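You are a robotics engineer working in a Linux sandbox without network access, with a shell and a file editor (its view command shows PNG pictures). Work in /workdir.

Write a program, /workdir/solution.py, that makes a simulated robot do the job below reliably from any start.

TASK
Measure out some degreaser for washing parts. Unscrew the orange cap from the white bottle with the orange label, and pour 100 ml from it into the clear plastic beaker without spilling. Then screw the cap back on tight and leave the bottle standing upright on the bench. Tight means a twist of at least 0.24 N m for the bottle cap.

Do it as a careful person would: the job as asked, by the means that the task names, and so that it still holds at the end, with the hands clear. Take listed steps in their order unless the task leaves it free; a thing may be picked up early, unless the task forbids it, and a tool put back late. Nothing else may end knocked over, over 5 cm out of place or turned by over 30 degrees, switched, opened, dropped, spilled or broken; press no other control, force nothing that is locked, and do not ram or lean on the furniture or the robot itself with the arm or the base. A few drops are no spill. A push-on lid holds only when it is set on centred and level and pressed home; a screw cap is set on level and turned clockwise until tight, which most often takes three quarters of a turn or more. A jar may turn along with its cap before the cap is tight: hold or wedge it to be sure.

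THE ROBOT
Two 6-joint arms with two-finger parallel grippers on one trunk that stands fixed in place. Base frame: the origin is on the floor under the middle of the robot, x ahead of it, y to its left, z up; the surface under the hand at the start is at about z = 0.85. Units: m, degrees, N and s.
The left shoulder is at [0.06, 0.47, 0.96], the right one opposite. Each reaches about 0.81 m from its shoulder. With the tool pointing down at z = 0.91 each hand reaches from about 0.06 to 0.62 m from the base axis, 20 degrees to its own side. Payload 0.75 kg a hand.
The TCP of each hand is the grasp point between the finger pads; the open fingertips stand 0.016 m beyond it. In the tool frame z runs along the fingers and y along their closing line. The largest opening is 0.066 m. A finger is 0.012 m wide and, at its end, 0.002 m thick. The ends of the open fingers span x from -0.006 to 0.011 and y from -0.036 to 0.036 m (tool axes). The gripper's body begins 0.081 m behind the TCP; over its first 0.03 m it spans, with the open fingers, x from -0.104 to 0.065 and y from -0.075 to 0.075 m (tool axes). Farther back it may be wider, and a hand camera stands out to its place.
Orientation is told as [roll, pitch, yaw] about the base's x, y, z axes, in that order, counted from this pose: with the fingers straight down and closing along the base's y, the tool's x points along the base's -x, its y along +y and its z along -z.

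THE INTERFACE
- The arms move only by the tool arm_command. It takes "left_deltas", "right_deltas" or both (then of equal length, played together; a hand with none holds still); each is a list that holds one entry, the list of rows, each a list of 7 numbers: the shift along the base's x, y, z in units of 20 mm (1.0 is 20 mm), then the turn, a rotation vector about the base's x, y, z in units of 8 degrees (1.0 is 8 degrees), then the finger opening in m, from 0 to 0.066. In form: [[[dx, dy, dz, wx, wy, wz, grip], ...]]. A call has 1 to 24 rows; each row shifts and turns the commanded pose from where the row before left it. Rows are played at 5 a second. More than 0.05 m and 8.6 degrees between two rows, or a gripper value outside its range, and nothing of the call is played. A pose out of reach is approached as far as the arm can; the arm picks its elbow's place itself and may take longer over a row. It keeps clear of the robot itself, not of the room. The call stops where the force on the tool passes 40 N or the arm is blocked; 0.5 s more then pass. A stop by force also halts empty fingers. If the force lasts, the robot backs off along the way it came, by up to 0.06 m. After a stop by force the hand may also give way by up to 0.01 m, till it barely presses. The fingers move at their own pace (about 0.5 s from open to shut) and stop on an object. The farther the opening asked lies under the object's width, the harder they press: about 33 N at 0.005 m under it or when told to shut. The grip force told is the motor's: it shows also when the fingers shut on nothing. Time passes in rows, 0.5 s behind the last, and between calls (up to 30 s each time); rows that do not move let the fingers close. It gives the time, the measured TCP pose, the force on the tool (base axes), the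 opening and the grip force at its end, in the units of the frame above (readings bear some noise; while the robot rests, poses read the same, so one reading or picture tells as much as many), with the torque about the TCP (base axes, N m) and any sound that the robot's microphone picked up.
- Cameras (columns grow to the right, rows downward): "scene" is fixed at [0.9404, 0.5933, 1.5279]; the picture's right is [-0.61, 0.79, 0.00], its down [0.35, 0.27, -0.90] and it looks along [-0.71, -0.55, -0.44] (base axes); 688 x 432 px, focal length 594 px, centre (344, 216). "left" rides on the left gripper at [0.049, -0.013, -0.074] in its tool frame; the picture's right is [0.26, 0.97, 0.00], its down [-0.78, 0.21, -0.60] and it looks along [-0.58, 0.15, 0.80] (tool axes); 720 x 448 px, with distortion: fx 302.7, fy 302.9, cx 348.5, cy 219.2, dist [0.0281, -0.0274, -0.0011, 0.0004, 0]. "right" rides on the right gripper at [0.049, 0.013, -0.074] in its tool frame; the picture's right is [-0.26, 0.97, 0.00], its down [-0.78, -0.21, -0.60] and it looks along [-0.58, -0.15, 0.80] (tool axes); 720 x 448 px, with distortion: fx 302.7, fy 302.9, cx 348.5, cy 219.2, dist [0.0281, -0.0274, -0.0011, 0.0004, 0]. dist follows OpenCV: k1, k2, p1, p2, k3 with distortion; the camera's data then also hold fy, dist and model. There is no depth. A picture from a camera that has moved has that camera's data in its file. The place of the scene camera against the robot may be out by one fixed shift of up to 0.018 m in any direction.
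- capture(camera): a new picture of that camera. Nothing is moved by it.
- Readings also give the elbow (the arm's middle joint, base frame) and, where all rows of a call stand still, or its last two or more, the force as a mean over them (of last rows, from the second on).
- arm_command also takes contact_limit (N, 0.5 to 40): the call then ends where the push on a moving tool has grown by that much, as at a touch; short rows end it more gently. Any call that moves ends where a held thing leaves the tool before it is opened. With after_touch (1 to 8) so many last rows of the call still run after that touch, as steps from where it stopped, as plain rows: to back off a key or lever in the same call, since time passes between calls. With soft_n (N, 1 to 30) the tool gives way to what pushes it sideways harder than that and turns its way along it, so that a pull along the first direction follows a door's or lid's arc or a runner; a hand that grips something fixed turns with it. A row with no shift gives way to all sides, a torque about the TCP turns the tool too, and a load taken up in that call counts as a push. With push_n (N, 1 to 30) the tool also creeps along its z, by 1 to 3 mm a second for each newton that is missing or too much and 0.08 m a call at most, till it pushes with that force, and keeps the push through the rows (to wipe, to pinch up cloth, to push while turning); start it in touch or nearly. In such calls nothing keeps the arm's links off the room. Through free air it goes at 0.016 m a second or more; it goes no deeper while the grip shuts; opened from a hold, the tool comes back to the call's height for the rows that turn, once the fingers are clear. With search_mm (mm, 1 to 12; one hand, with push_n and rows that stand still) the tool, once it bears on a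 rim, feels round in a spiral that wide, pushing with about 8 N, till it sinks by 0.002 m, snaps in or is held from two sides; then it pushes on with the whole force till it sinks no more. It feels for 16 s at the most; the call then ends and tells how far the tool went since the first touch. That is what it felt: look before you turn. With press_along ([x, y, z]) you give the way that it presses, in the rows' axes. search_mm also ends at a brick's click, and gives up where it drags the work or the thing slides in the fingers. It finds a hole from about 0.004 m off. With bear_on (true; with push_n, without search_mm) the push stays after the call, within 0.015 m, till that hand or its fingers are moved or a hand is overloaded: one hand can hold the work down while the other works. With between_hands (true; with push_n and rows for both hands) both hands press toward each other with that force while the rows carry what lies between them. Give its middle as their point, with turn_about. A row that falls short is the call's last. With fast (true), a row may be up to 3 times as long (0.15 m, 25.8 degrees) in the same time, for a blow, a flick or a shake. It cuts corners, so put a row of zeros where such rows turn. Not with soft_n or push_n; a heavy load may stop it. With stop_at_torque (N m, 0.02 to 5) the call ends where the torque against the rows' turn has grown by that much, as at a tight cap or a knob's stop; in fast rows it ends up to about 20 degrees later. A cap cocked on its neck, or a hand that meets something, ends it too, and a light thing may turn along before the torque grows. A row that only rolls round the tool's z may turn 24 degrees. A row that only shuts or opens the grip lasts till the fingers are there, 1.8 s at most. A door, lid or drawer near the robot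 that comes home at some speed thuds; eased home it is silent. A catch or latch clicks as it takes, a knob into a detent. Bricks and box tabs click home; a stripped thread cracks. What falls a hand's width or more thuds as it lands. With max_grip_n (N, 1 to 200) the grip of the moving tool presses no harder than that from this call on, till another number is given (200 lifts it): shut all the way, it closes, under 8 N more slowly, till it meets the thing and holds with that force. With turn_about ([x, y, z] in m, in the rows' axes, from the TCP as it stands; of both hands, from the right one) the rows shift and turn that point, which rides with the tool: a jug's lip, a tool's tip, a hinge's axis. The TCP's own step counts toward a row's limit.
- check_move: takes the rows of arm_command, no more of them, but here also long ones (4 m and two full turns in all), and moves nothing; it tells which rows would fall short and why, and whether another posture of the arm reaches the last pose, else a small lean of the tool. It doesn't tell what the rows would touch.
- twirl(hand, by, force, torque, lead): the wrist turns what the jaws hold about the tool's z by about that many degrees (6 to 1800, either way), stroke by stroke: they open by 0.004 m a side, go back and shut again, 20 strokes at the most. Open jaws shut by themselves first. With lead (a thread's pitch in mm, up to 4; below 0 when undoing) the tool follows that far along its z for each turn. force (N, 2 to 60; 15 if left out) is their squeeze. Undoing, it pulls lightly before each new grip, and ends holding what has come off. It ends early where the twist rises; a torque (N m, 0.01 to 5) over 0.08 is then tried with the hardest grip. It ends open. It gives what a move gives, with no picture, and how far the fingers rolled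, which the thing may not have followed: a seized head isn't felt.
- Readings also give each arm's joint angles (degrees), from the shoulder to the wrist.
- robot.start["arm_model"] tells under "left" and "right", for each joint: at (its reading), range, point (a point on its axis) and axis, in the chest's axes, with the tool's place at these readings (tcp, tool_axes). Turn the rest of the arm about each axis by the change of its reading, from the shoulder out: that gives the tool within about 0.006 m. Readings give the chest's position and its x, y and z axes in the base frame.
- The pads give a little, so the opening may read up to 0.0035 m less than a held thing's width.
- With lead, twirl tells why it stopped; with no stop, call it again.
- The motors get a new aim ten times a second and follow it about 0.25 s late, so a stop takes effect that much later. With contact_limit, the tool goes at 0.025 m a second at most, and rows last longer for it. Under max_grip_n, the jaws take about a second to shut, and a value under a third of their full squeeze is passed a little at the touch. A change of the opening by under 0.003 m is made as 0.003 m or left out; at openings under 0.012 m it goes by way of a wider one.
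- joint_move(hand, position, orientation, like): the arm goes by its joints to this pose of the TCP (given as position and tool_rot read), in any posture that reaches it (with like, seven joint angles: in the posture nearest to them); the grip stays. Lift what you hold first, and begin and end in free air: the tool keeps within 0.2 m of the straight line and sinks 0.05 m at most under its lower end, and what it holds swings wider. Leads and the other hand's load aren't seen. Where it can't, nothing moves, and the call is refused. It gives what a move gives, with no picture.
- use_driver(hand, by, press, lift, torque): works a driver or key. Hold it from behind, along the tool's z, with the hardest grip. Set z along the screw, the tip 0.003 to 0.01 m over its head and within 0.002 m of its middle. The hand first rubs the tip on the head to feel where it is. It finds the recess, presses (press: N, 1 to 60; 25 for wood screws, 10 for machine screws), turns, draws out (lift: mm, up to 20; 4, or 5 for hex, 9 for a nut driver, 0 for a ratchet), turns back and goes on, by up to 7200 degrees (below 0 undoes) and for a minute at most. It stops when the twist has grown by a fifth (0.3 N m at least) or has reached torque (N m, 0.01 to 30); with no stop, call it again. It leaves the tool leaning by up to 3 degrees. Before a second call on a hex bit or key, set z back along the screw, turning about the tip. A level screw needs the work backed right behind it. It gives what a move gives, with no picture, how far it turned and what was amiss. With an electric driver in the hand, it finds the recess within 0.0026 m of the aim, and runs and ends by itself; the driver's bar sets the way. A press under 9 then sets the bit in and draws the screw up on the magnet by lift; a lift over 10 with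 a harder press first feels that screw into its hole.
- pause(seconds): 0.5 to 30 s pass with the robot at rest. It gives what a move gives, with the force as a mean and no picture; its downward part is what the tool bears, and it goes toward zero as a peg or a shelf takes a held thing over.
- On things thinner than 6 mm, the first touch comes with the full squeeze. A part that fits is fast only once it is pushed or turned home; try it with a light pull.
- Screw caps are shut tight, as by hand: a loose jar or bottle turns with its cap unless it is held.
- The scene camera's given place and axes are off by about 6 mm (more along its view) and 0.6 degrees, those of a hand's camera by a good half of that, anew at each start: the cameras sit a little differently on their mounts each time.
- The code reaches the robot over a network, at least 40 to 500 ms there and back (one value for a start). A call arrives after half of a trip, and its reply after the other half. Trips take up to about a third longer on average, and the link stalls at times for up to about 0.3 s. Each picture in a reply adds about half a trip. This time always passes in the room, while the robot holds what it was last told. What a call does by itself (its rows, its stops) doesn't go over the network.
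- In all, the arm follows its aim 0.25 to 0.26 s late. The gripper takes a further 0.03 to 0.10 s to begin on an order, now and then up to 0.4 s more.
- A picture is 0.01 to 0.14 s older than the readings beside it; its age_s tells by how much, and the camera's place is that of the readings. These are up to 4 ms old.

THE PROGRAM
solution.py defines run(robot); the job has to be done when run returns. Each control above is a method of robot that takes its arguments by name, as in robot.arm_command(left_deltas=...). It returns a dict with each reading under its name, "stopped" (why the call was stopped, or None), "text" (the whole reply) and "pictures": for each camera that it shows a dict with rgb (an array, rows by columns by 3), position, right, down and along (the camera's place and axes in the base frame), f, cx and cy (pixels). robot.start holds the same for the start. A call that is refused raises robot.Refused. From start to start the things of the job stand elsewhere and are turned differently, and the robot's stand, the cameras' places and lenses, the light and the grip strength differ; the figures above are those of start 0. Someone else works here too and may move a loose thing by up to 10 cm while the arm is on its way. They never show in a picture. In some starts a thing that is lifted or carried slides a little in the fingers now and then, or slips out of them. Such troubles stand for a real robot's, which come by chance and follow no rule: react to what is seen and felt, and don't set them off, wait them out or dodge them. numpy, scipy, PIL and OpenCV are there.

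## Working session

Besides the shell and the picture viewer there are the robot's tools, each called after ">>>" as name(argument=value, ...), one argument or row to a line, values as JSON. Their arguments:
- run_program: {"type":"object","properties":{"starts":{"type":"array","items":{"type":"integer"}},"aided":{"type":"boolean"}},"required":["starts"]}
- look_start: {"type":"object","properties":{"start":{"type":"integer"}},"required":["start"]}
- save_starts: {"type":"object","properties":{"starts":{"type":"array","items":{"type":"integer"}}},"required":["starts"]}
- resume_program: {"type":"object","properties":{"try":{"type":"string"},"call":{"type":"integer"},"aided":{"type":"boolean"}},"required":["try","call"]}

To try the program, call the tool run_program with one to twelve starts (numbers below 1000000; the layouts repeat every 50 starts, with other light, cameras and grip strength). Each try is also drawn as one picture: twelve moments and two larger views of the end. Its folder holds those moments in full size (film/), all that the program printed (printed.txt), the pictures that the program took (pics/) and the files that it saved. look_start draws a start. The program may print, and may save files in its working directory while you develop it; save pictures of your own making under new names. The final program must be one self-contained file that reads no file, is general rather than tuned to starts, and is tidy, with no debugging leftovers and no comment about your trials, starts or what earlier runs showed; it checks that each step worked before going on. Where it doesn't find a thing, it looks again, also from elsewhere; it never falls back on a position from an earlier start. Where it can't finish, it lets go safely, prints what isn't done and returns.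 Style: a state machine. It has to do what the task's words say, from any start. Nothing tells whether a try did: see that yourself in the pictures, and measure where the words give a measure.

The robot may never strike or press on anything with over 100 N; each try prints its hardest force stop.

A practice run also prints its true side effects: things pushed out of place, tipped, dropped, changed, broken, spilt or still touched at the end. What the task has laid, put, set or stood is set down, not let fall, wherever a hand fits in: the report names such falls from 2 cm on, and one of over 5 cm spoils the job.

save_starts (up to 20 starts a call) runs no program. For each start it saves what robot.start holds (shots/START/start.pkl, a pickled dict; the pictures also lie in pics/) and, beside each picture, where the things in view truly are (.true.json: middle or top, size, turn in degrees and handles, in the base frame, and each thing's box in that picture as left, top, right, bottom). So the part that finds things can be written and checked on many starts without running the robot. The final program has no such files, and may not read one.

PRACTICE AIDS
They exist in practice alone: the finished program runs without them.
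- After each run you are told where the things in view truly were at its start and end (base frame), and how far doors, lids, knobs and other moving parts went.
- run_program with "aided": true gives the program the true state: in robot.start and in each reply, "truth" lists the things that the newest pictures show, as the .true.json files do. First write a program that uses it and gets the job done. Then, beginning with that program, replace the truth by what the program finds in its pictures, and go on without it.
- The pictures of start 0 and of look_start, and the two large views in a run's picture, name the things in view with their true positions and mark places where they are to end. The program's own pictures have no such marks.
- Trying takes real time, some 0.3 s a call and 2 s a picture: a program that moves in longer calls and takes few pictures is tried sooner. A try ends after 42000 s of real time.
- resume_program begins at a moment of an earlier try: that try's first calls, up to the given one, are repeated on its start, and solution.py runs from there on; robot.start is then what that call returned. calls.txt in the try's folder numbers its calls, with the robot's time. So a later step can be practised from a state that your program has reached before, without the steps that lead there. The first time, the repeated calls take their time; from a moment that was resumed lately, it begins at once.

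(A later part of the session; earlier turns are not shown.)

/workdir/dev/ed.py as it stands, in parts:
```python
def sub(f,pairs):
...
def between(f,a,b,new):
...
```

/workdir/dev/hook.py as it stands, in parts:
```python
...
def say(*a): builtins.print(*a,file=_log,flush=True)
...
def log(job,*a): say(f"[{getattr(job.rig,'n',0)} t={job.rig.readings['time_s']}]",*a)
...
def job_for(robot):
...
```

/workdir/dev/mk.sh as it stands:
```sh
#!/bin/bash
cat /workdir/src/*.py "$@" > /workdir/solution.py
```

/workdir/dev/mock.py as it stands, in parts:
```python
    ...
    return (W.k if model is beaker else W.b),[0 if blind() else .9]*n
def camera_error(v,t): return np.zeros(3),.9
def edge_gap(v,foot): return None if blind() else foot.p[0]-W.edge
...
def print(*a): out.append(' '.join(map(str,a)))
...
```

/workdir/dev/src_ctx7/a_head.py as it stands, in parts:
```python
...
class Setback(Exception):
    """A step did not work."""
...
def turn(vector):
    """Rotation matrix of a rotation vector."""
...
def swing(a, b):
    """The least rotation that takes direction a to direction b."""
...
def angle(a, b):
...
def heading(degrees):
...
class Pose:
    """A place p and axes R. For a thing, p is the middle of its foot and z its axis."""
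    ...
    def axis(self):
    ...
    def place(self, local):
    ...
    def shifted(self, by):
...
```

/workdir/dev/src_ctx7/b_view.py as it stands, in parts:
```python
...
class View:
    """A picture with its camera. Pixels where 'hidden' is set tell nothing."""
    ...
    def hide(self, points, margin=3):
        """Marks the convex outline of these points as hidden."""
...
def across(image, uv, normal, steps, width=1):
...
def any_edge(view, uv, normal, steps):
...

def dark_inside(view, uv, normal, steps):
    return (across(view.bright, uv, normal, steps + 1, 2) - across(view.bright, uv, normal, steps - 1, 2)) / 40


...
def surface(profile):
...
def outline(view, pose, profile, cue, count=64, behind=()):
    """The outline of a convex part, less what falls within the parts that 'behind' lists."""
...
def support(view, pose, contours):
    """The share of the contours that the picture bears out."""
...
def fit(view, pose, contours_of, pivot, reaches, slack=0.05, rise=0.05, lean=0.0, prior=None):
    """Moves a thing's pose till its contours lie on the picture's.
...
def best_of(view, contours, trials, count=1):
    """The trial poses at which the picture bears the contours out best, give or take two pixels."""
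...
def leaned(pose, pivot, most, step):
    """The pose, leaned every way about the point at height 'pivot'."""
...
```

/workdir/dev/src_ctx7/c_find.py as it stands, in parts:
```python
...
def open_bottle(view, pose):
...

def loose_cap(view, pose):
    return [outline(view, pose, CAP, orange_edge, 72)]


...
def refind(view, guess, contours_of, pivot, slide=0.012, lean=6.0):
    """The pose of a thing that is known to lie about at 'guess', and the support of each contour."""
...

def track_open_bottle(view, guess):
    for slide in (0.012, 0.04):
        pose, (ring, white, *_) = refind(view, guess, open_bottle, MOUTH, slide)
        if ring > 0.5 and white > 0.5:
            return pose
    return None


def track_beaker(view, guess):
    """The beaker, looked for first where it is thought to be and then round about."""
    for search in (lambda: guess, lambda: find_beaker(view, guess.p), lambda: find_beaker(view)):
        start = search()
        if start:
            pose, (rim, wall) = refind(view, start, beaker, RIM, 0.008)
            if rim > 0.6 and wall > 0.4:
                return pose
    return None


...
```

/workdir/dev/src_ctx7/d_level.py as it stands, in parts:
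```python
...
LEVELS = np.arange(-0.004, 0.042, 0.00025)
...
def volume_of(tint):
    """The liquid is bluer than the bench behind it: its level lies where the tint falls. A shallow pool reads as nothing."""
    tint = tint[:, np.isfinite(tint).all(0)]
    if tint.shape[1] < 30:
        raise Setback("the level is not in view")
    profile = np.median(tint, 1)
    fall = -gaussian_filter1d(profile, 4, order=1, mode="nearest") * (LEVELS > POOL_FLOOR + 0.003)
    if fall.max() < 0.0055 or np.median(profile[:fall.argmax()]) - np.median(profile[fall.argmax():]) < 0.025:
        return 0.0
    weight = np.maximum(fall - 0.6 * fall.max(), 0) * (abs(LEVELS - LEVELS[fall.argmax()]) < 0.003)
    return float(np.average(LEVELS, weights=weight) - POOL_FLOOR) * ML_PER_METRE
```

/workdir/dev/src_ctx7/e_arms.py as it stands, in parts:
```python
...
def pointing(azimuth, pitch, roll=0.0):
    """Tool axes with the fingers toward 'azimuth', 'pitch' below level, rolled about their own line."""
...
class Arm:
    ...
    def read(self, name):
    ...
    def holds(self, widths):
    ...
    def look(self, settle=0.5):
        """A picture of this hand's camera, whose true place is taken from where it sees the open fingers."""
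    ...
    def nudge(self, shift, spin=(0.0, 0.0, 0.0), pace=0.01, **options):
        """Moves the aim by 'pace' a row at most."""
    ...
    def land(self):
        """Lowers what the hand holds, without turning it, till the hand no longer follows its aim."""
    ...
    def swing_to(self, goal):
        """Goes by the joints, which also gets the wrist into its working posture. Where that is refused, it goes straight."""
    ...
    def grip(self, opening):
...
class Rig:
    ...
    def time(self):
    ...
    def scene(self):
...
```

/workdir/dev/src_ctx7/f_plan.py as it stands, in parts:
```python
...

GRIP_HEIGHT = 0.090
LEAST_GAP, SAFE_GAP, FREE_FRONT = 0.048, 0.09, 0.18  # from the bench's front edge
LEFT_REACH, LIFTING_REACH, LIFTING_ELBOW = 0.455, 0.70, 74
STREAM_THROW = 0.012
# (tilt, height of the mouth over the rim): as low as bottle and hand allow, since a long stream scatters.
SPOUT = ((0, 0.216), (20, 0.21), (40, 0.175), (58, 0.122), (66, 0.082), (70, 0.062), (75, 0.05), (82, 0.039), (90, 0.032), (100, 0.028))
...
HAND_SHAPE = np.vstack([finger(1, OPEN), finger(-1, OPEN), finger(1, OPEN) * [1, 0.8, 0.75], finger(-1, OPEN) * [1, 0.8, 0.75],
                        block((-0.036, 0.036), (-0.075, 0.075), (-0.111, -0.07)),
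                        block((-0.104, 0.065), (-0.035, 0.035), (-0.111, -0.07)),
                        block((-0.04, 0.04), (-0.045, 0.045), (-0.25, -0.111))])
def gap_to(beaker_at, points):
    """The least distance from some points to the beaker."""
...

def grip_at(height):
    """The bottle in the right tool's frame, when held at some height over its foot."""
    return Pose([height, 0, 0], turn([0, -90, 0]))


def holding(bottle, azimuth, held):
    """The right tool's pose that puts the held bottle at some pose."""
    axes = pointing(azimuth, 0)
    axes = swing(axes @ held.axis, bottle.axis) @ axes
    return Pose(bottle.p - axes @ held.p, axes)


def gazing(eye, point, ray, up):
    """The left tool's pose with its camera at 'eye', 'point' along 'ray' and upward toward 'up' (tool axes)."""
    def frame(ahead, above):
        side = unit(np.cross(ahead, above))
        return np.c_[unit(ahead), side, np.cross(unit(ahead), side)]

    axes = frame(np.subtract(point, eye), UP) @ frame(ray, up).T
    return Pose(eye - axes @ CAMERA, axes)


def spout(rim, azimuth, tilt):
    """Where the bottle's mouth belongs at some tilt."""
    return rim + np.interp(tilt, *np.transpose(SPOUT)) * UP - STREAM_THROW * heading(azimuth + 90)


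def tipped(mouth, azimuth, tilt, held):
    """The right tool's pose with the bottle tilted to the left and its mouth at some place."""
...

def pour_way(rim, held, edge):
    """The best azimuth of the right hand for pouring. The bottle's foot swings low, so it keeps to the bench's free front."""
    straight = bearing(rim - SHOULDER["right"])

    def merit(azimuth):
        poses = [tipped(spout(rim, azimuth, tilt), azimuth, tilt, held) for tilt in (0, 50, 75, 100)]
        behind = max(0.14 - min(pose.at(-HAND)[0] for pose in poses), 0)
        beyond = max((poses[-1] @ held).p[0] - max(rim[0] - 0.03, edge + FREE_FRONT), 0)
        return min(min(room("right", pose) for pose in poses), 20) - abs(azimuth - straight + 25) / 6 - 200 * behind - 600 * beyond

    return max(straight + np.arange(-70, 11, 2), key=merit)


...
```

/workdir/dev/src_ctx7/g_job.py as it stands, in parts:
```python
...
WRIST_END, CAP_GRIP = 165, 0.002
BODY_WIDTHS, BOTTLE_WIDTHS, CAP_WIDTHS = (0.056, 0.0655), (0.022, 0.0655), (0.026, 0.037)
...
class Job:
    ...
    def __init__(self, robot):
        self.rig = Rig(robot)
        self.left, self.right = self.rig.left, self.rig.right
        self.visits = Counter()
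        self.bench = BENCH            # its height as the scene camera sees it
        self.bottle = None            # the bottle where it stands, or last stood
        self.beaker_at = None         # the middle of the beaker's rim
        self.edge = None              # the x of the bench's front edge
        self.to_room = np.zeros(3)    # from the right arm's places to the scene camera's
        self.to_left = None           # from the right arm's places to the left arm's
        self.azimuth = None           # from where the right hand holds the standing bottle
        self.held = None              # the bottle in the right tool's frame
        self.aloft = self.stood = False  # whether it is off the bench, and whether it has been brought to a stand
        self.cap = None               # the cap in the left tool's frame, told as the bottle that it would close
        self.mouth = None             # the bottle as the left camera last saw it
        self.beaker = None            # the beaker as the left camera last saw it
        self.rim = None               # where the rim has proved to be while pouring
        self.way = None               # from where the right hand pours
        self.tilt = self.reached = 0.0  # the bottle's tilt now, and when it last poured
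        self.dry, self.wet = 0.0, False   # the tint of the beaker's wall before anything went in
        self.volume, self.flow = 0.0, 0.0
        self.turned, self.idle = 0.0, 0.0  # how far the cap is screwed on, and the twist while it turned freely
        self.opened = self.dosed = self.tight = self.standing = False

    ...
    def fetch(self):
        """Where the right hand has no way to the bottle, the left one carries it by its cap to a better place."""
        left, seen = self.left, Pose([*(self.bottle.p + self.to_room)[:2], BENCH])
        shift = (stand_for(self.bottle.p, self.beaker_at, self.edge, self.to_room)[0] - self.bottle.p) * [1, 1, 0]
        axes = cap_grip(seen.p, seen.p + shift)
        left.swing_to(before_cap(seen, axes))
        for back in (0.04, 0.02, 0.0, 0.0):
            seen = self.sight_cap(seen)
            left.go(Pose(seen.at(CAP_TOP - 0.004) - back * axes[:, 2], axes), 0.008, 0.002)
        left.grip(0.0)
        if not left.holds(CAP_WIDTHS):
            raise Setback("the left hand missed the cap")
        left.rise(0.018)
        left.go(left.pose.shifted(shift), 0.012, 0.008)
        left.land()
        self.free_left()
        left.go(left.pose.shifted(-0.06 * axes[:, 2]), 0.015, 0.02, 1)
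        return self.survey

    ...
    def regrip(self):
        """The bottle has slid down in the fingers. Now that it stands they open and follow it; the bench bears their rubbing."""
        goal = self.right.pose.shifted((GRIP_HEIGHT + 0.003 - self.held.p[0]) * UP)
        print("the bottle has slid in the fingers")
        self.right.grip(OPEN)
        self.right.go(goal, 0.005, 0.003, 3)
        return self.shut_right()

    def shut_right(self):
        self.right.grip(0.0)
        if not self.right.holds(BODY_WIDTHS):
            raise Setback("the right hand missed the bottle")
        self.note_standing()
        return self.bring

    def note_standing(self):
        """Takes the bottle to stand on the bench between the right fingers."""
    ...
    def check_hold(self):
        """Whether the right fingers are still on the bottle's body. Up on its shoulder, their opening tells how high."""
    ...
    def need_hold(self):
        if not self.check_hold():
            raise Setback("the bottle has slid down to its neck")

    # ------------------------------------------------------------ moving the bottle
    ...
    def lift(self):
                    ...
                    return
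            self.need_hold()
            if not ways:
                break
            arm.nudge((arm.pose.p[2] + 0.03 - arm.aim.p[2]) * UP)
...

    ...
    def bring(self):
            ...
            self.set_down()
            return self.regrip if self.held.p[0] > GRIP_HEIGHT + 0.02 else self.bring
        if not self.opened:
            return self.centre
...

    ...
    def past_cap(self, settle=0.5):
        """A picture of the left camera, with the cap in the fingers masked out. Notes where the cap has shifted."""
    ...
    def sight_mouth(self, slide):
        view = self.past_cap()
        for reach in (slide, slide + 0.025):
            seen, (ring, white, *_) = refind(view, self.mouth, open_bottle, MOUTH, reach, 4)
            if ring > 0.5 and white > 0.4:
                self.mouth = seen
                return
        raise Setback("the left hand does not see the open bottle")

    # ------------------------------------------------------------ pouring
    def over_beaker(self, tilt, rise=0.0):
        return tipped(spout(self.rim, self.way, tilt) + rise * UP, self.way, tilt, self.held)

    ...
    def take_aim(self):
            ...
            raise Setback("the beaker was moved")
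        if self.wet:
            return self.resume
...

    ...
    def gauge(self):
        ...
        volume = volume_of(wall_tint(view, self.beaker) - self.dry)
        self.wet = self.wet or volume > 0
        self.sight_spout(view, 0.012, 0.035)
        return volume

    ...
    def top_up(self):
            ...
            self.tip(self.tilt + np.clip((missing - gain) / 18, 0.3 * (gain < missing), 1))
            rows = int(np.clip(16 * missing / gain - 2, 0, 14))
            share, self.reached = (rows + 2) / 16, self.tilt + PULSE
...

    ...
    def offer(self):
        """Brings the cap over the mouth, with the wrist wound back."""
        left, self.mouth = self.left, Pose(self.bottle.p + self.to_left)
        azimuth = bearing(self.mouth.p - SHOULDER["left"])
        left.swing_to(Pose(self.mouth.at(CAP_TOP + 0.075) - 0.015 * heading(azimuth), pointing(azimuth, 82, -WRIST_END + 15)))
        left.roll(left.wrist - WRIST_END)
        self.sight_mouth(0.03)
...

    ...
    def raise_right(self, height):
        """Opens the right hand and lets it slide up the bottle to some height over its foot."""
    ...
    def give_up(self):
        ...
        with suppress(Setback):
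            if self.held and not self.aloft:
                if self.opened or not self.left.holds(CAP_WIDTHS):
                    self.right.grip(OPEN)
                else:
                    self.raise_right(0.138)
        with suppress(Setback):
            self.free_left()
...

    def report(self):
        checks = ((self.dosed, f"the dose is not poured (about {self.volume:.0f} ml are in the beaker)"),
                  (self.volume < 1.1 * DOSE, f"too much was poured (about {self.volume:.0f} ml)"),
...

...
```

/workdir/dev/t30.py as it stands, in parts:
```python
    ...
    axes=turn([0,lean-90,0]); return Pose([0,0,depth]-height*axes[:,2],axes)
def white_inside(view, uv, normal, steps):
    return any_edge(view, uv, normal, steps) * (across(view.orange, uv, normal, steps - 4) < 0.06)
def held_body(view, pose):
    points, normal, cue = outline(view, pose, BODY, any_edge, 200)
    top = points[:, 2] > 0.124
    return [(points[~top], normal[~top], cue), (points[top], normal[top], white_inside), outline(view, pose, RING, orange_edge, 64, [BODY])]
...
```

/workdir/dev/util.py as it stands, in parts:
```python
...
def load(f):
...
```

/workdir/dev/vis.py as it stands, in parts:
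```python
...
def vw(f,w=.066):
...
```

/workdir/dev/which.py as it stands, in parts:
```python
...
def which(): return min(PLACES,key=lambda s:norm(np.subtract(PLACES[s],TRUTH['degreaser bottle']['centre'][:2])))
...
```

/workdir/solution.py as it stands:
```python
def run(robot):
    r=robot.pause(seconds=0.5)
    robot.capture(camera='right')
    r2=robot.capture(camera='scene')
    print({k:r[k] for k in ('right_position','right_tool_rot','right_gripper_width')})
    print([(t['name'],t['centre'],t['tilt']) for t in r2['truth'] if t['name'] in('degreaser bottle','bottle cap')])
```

```bash
cd /workdir && cat > dev/p1.py <<'E'
exec(open('dev/ed.py').read())
sub('src/b_view.py',[('''def dark_inside(''','''def white_inside(view, uv, normal, steps):
    return any_edge(view, uv, normal, steps) * (across(view.orange, uv, normal, steps - 4) < 0.06)


def dark_inside(''')])
sub('src/c_find.py',[('''def loose_cap(''','''def held_bottle(view, pose):
    """The sides, shoulder and ring of the open bottle, as the hand that holds it sees them from below."""
    points, normal, cue = outline(view, pose, BODY, any_edge, 200)
    top = points[:, 2] > BODY[2][0] - 0.002
    return [(points[~top], normal[~top], cue), (points[top], normal[top], white_inside), outline(view, pose, RING, orange_edge, 64, [BODY])]


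def loose_cap(''')])
between('src/c_find.py','def track_open_bottle','def track_beaker','''def track_open_bottle(view, guess, slide=0.012):
    """The open bottle, looked for first where it is thought to be, then farther off and leaning every way."""
    best, found = 0.0, None
    for start, reach in [(guess, slide)] + [(pose, slide + 0.028) for pose in leaned(guess, MOUTH, 8, 8)]:
        pose, (ring, white, *_) = refind(view, start, open_bottle, MOUTH, reach, 5)
        if ring > 0.8 and white > 0.65:
            return pose
        if ring > 0.5 and white > 0.4 and ring + white > best:
            best, found = ring + white, pose
    return found


def grip_at(height, depth=0.0, lean=0.0):
    """The bottle in the right tool's frame: held at some height over its foot, and so far out and leaning away."""
    axes = turn([0, lean - 90, 0])
    return Pose(depth * UP - height * axes[:, 2], axes)


def find_hold(view):
    """The open bottle in the right tool's frame, by that hand's camera; None if the picture doesn't tell."""
    best, found = 2.0, None
    for height in np.arange(0.078, 0.135, 0.005):
        trials = [view.tool @ grip_at(height + step, depth, lean) for step in (-0.001, 0.001)
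                  for depth in np.arange(-0.02, 0.009, 0.002) for lean in range(-18, 7, 2)]
        pose = best_of(view, held_bottle(view, view.tool @ grip_at(height, 0, -4)), trials)[0]
        pose = fit(view, pose, partial(held_bottle, view), height, (8, 5, 3, 2), 0.003, 0.004, 2)
        merit = sum(support(view, pose, [contour]) for contour in held_bottle(view, pose))
        if merit > best:
            best, found = merit, view.tool.inverse @ pose
    return found


''')
sub('src/d_level.py',[('''    if fall.max() < 0.0055 or np.median(profile[:fall.argmax()]) - np.median(profile[fall.argmax():]) < 0.025:
        return 0.0
    weight = np.maximum(fall - 0.6 * fall.max(), 0) * (abs(LEVELS - LEVELS[fall.argmax()]) < 0.003)
''','''    top = fall.argmax()
    if fall[top] < 0.0055 or np.median(profile[:top]) - np.median(profile[top:]) < 0.02 + 2.5 * LEVELS[top]:
        return 0.0
    weight = np.maximum(fall - 0.6 * fall[top], 0) * (abs(LEVELS - LEVELS[top]) < 0.003)
'''),('The liquid is bluer than the bench behind it: its level lies where the tint falls. A shallow pool reads as nothing.','The level lies where the tint falls. The deeper the pool, the bluer it is; a shallow one reads as nothing.')])
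between('src/f_plan.py','def grip_at(','def gazing','''def holding(bottle, azimuth, held):
    """The right tool's pose at a standing bottle, as high on it as it is held now."""
    return Pose(bottle.at(held.p[0]), swing(UP, bottle.axis) @ pointing(azimuth, 0))


''')
between('src/f_plan.py','def spout(','def pour_way','''def tipped(rim, azimuth, tilt, held):
    """The right tool's pose with the bottle tilted to the left over the rim; farther up and back where the hand would come near it."""
    mouth = rim + np.interp(tilt, *np.transpose(SPOUT)) * UP - STREAM_THROW * heading(azimuth + 90)
    axes = pointing(azimuth, 0, -tilt)
    tool = Pose(mouth - axes @ held.at(MOUTH), axes)
    lack = np.clip(HAND_GAP - gap_to(rim, tool.place(HAND_SHAPE) + (BENCH + RIM - rim[2]) * UP), 0, 0.018)
    return tool.shifted(lack * (0.8 * UP - 0.7 * heading(azimuth)))


''')
sub('src/f_plan.py',[('tipped(spout(rim, azimuth, tilt), azimuth, tilt, held)','tipped(rim, azimuth, tilt, held)'),('STREAM_THROW = 0.012','STREAM_THROW, HAND_GAP = 0.012, 0.026')])
sub('src/g_job.py',[
('return tipped(spout(self.rim, self.way, tilt) + rise * UP, self.way, tilt, self.held)','return tipped(self.rim, self.way, tilt, self.held).shifted(rise * UP)'),
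('''        view = self.past_cap()
        for reach in (slide, slide + 0.025):
            seen, (ring, white, *_) = refind(view, self.mouth, open_bottle, MOUTH, reach, 4)
            if ring > 0.5 and white > 0.4:
                self.mouth = seen
                return
        raise Setback("the left hand does not see the open bottle")
''','''        seen = track_open_bottle(self.past_cap(), self.mouth, slide)
        if seen is None:
            raise Setback("the left hand does not see the open bottle")
        self.mouth = seen
'''),
('''        self.need_hold()
        sightings, still = 0, 0.015
''','''        self.held = find_hold(self.right.look()) or self.held
        self.need_hold()
        sightings, still = 0, 0.015
'''),
('''        if not self.check_hold():
            raise Setback("the bottle has slid down to its neck")
''','''        if not self.check_hold() or self.held.p[0] > HIGHEST_GRIP:
            raise Setback("the bottle has slid down too far")
'''),
('''        self.note_standing()
        return self.bring
''','''        self.girth = self.right.width
        self.note_standing()
        return self.bring
'''),
('''        self.held = None              # the bottle in the right tool's frame
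''','''        self.held = None              # the bottle in the right tool's frame
        self.girth = None             # the opening with which it was taken; it shrinks as the bottle comes to lean
'''),
('''            return self.regrip if self.held.p[0] > GRIP_HEIGHT + 0.02 else self.bring
''','''            slid = self.held.p[0] > GRIP_HEIGHT + 0.015 or self.right.width < self.girth - 0.0018
            return self.regrip if slid else self.bring
'''),
('''Now that it stands they open and follow it; the bench bears their rubbing.''','''Now that it stands they open, so that it rights itself, and follow it down.'''),
('The bottle has slid down in the fingers.','The bottle has slid in the fingers.'),
('16 * missing / gain - 2','16 * missing / max(gain, 7) - 2'),
('''        left.swing_to(Pose(self.mouth.at(CAP_TOP + 0.075) - 0.015 * heading(azimuth), pointing(azimuth, 82, -WRIST_END + 15)))
''','''        aside = 0.02 * heading(110 * self.visits["offer"]) * (self.visits["offer"] > 1)
        left.swing_to(Pose(self.mouth.at(CAP_TOP + 0.075) - 0.015 * heading(azimuth) + aside, pointing(azimuth, 82, -WRIST_END + 15)))
'''),
('''"""Brings the cap over the mouth, with the wrist wound back."""''','''"""Brings the cap over the mouth, with the wrist wound back. Each further try looks from another side."""'''),
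('''        left.land()

    def give_up''','''        left.land()
        left.nudge((left.pose.p[2] + 0.012 - left.aim.p[2]) * UP, pace=0.004)

    def give_up'''),
('''            if self.held and not self.aloft:
                if self.opened or not self.left.holds(CAP_WIDTHS):
                    self.right.grip(OPEN)
                else:
                    self.raise_right(0.138)
''','''            if self.held and not self.aloft:
                self.raise_right(0.138)
'''),
('''        self.wet = self.wet or volume > 0
''','''        self.level = volume or self.level
'''),
('if self.wet:','if self.level:'),
('''        self.dry, self.wet = 0.0, False   # the tint of the beaker's wall before anything went in
        self.volume, self.flow = 0.0, 0.0
''','''        self.dry = 0.0                # the tint of the beaker's wall before anything went in
        self.level = self.volume = 0.0  # what the beaker last showed, and last showed at rest
        self.flow = 0.0
'''),
('(about {self.volume:.0f} ml are in the beaker)','(about {self.level:.0f} ml are in the beaker)'),
])
sub('src/f_plan.py',[('GRIP_HEIGHT = 0.090','GRIP_HEIGHT, HIGHEST_GRIP = 0.090, 0.124')])
E
python dev/p1.py && python - <<'E'
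for _f in sorted(__import__('glob').glob('/workdir/src/[a-f]_*.py')): exec(open(_f).read())
np.set_printoptions(precision=4, suppress=True, linewidth=200)
rim=np.array([.4,-.2,BENCH+RIM])
for h,d,l in((.088,0,0),(.088,.002,-2),(.088,-.0045,-4),(.092,-.009,-8),(.1,-.012,-10),(.1,0,0),(.11,0,0),(.118,0,0),(.118,-.01,-10),(.124,0,0)):
    held=grip_at(h,d,l); out=[]
    for t in(40,58,62,66,70,75,82,90,100):
        tool=tipped(rim,0,t,held); m=(tool@held).at(MOUTH)-rim
        out.append((gap_to(rim,tool.place(HAND_SHAPE)),m[0],m[2]))
    print(h,d,l,*np.round(np.array(out).T*1000).astype(int))
E
```

```text
0.088 0 0 [41 33 27 30 35 33 28 28 29] [0 0 0 0 0 0 0 0 0] [175 122 102  82  62  50  39  32  28]
0.088 0.002 -2 [40 32 27 29 35 31 27 27 28] [0 0 0 0 0 0 0 0 0] [175 122 102  82  62  50  39  32  28]
0.088 -0.0045 -4 [35 26 25 25 29 26 26 24 24] [ 0 -1 -3 -1  0 -2 -6 -6 -5] [175 123 105  84  62  53  46  39  34]
0.092 -0.009 -8 [33 26 22 19 22 26 27 22 20] [  0  -4  -9  -8  -4  -7 -13 -13 -13] [175 127 112  91  67  58  53  46  42]
0.1 -0.012 -10 [35 25 23 18 16 21 23 18 14] [  0  -2 -13 -13 -10  -9 -13 -13 -13] [175 125 116  96  74  61  53  46  42]
0.1 0 0 [46 33 26 23 25 31 29 28 28] [ 0  0 -2 -4 -1  0  0  0  0] [175 122 104  87  63  50  39  32  28]
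0.11 0 0 [52 35 26 23 20 23 29 28 28] [ 0  0 -1 -9 -6 -3  0  0  0] [175 122 104  92  69  53  39  32  28]
0.118 0 0 [55 35 26 25 18 18 23 28 28] [  0   0  -1 -11 -11  -8  -3   0   0] [175 122 103  95  75  59  43  32  28]
0.118 -0.01 -10 [48 25 25 16  7 11 18 22 19] [  0  -2 -10 -13 -13 -13 -13 -13 -13] [175 125 113  96  76  64  53  46  42]
0.124 0 0 [59 35 26 25 16 17 19 23 28] [  0   0   0 -11 -13 -11  -7  -3   0] [175 122 103  94  76  63  47  35  28]
```

```bash
cd /workdir && cat > dev/t34.py <<'E'
exec(open('dev/vis.py').read())
import time,re
from multiprocessing import Pool
def pic_after(run,n,cam='left'):
    calls=[l.split() for l in open(f'{run}/calls.txt')]; caps=[int(c[0]) for c in calls if c[-1]=='capture']
    pics=[p for p in sorted(glob.glob(f'{run}/pics/*.png')) if '/000_' not in p]
    assert len(caps)==len(pics),(run,len(caps),len(pics))
    return next(p for c,p in zip(caps,pics) if c>n and p.endswith(cam+'.png'))
def one(f):
    st=eval(open(f).read())
    if st['tag']!='offer': return
    run=f.rsplit('/',1)[0]; j=st['job']
    try: p=pic_after(run,st['n'])
    except Exception as e: return f'{f} {e}'
    v=vw(p,.032); c=load(p); v=View({**c,'position':c['position']+v.tool.R@st['left']['camera_error']},v.tool,.032)
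    v.hide((v.tool@j['cap']).place(surface(CAP)),2)
    g=Pose(j['bottle'].p+j['to_left']); t=time.time(); s=track_open_bottle(v,g,.03); t=time.time()-t
    if s is None: return f'{f} NONE'
    return f"{f} t={t:.1f} sup={np.round([support(v,s,[c]) for c in open_bottle(v,s)],2)} off={np.round((s.at(MOUTH)-g.at(MOUTH))*1000)} lean={angle(s.axis,UP):.1f}"
if __name__=='__main__':
    with Pool(4) as P:
        for r in P.map(one,sorted(glob.glob('runs/04[34]_*/state_*.txt'))):
            if r: print(r)
E
python dev/t34.py
```

```text
runs/043_start10/state_181.txt t=1.5 sup=[0.96 0.98 0.93] off=[-9. -7.  2.] lean=1.7
runs/043_start11/state_215.txt t=2.6 sup=[0.99 1.   0.96] off=[-1. -1.  1.] lean=1.6
runs/043_start12/state_202.txt t=2.8 sup=[0.97 0.99 0.69] off=[ 1. -6. -8.] lean=1.0
runs/043_start16/state_220.txt t=2.7 sup=[1.   1.   0.84] off=[ 1. -2. -1.] lean=4.4
runs/043_start17/state_208.txt t=2.6 sup=[1.   1.   0.87] off=[-3.  0. -0.] lean=6.2
runs/043_start18/state_209.txt t=2.4 sup=[0.98 1.   0.9 ] off=[ 1.  3. -1.] lean=1.5
runs/043_start19/state_222.txt t=1.3 sup=[0.99 1.   1.  ] off=[-2. -4. -1.] lean=2.3
runs/043_start2/state_199.txt t=2.2 sup=[1.   0.94 0.97] off=[-13. -15.  -1.] lean=8.7
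runs/043_start20/state_236.txt t=1.5 sup=[0.99 1.   0.96] off=[ 3.  0. -0.] lean=4.8
runs/043_start21/state_229.txt t=1.4 sup=[0.99 0.98 1.  ] off=[-3.  1. -1.] lean=2.2
runs/043_start3/state_201.txt t=2.4 sup=[0.96 1.   0.69] off=[-0.  0. -1.] lean=1.8
runs/043_start9/state_219.txt t=1.9 sup=[0.98 1.   0.88] off=[ 0.  4. -1.] lean=1.7
runs/044_start1/state_251.txt t=2.4 sup=[0.99 1.   1.  ] off=[-2. 13. 10.] lean=1.8
runs/044_start14/state_233.txt t=2.4 sup=[0.99 1.   0.92] off=[ 3.  3. -1.] lean=3.3
runs/044_start23/state_178.txt t=1.2 sup=[0.97 1.   0.92] off=[-3. -6.  0.] lean=3.8
runs/044_start24/state_220.txt t=2.1 sup=[0.97 1.   0.81] off=[-3.  1.  1.] lean=2.4
runs/044_start24/state_263.txt t=2.1 sup=[0.98 0.93 0.91] off=[-2.  1. -0.] lean=2.5
runs/044_start25/state_255.txt t=2.1 sup=[0.98 1.   0.93] off=[ 3.  3. -2.] lean=1.2
runs/044_start26/state_248.txt t=2.5 sup=[1.   0.98 0.92] off=[-2. -1. -1.] lean=0.9
runs/044_start27/state_289.txt t=2.1 sup=[1.   0.91 0.97] off=[-17. -22.   1.] lean=10.4
runs/044_start28/state_243.txt t=8.3 sup=[0.99 1.   0.97] off=[-18. -15.  -3.] lean=13.4
runs/044_start28/state_250.txt t=6.9 sup=[0.98 1.   1.  ] off=[-17. -15.  -3.] lean=13.2
runs/044_start28/state_257.txt t=0.8 sup=[0.98 1.   1.  ] off=[-17. -15.  -3.] lean=13.1
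runs/044_start28/state_264.txt t=1.0 sup=[0.98 1.   1.  ] off=[-17. -15.  -3.] lean=12.9
runs/044_start28/state_271.txt t=7.4 sup=[0.98 1.   1.  ] off=[-17. -14.  -2.] lean=12.8
runs/044_start28/state_278.txt t=6.4 sup=[0.98 1.   1.  ] off=[-16. -14.  -3.] lean=12.7
runs/044_start28/state_285.txt t=6.3 sup=[0.99 1.   1.  ] off=[-16. -14.  -3.] lean=12.7
runs/044_start28/state_292.txt t=1.0 sup=[0.99 1.   1.  ] off=[-16. -14.  -3.] lean=12.6
runs/044_start28/state_299.txt t=6.4 sup=[0.99 1.   1.  ] off=[-16. -14.  -2.] lean=12.4
runs/044_start28/state_306.txt t=0.7 sup=[0.98 1.   1.  ] off=[-16. -14.  -2.] lean=12.3
runs/044_start28/state_313.txt t=0.9 sup=[0.99 1.   1.  ] off=[-16. -13.  -2.] lean=12.2
runs/044_start28/state_320.txt t=0.7 sup=[0.99 1.   1.  ] off=[-16. -13.  -2.] lean=12.1
runs/044_start6/state_215.txt t=1.8 sup=[0.94 0.96 0.88] off=[ 2.  1. -7.] lean=2.6
```

```bash
cd /workdir && sed -i 's/^def camera_error(v,t)/def find_hold(v): return W.inR\ndef camera_error(v,t)/' dev/mock.py && python dev/mock.py 3 2>&1 | cut -c1-300
cat >> dev/hook.py <<'E'
def par(h):
    t=-h.p@h.axis; return f'h={t*1000:.1f} at={np.round(h.at(t)*1000,1)} lean={np.degrees(h.axis[2]):.1f} side={np.degrees(h.axis[1]):.1f}'
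_fh=find_hold
def find_hold(v):
    r=_fh(v); log(JOB,'find_hold',r and (par(r),np.round([support(v,v.tool@r,[c]) for c in held_bottle(v,v.tool@r)],2)),'was',par(JOB.held),'w',JOB.right.width,JOB.girth); return r
E
cat > dev/e14.py <<'E'
def after_once(j,name,act,cond=lambda r:True):
    f=getattr(j,name)
    def g(*a,**k):
        r=f(*a,**k)
        if cond(r): delattr(j,name); say('INJECT after',name); act()
        return r
    g.__name__=name; setattr(j,name,g)
def run(robot):
    global GRIP_HEIGHT
    j=job_for(robot); s=which(); say('start',s)
    if s==0: MOST_VISITS['offer']=0
    if s==6:
        GRIP_HEIGHT=.118
        def back():
            global GRIP_HEIGHT
            GRIP_HEIGHT=.09; j.held=grip_at(j.held.p[0]-.03)
        after_once(j,'carry',back)
    j.run(); j.rig.scene()
E
dev/mk.sh dev/hook.py dev/which.py dev/e14.py; python -c "import ast;ast.parse(open('solution.py').read())"
```

```text
Traceback (most recent call last):
  File "/workdir/dev/mock.py", line 3, in <module>
    SRC=open(sys.argv[1]).read() if len(sys.argv)>1 else ''.join(open(f).read() for f in sorted(glob.glob('/workdir/src/*.py')))
        ~~~~^^^^^^^^^^^^^
FileNotFoundError: [Errno 2] No such file or directory: '3'
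```

```bash
cd /workdir && time python dev/mock.py 2>&1 | cut -c1-400
```

```text
none; V=103 th=281 t=271 n=0; V=102 th=281 t=263 n=0; V=101 th=281 t=287 n=0; V=101 th=281 t=282 n=0
slide; V=103 th=281 t=271 n=0; V=102 th=281 t=263 n=0; V=101 th=281 t=287 n=0; V=101 th=281 t=281 n=0
drop; V=103 th=281 t=288 n=2; V=102 th=281 t=263 n=0; V=101 th=281 t=307 n=2; V=101 th=281 t=282 n=0
capdrop; V=0 th=0 t=166 n=2 FAIL pour: the cap is not in the left hand | the cap has slipped from the left hand | Not done: the dose is not poured (about 0 ml are in the beak; V=0 th=0 t=217 n=5 FAIL unscrew: the left hand missed the cap | unscrew: the left hand missed the cap | Not done: the dose is not poured (about 0 ml are in the beak; V=0 th=0 t=164 n=2 FAIL pour: the cap is not in the left h
move; V=98 th=281 t=273 n=0; V=102 th=281 t=263 n=0; V=101 th=281 t=287 n=0; V=101 th=281 t=282 n=0
blind; V=34 th=281 t=523 n=5 FAIL take_aim: the left hand does not see the beaker | take_aim: the left hand does not see the beaker | Not done: the dose is not poured (about 31 ml are in the bea; V=97 th=281 t=327 n=1; V=99 th=281 t=329 n=1; V=101 th=281 t=370 n=1
stop; V=103 th=282 t=271 n=0; V=99 th=281 t=257 n=1; V=101 th=281 t=287 n=0; V=99 th=281 t=381 n=2
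refuse; V=103 th=281 t=271 n=0; V=100 th=281 t=272 n=0; V=102 th=281 t=274 n=0; V=101 th=281 t=292 n=0
fetch; V=0 th=270 t=32 n=2 FAIL fetch: no place is free where both hands reach the bottle | fetch: no place is free where both hands reach the bottle | Not done: the dose is not poured (about 0 ml are in the beak; V=101 th=281 t=305 n=0; V=99 th=281 t=310 n=0; V=102 th=281 t=321 n=0
real	3m57.580s
user	3m57.359s
sys	0m0.344s
```

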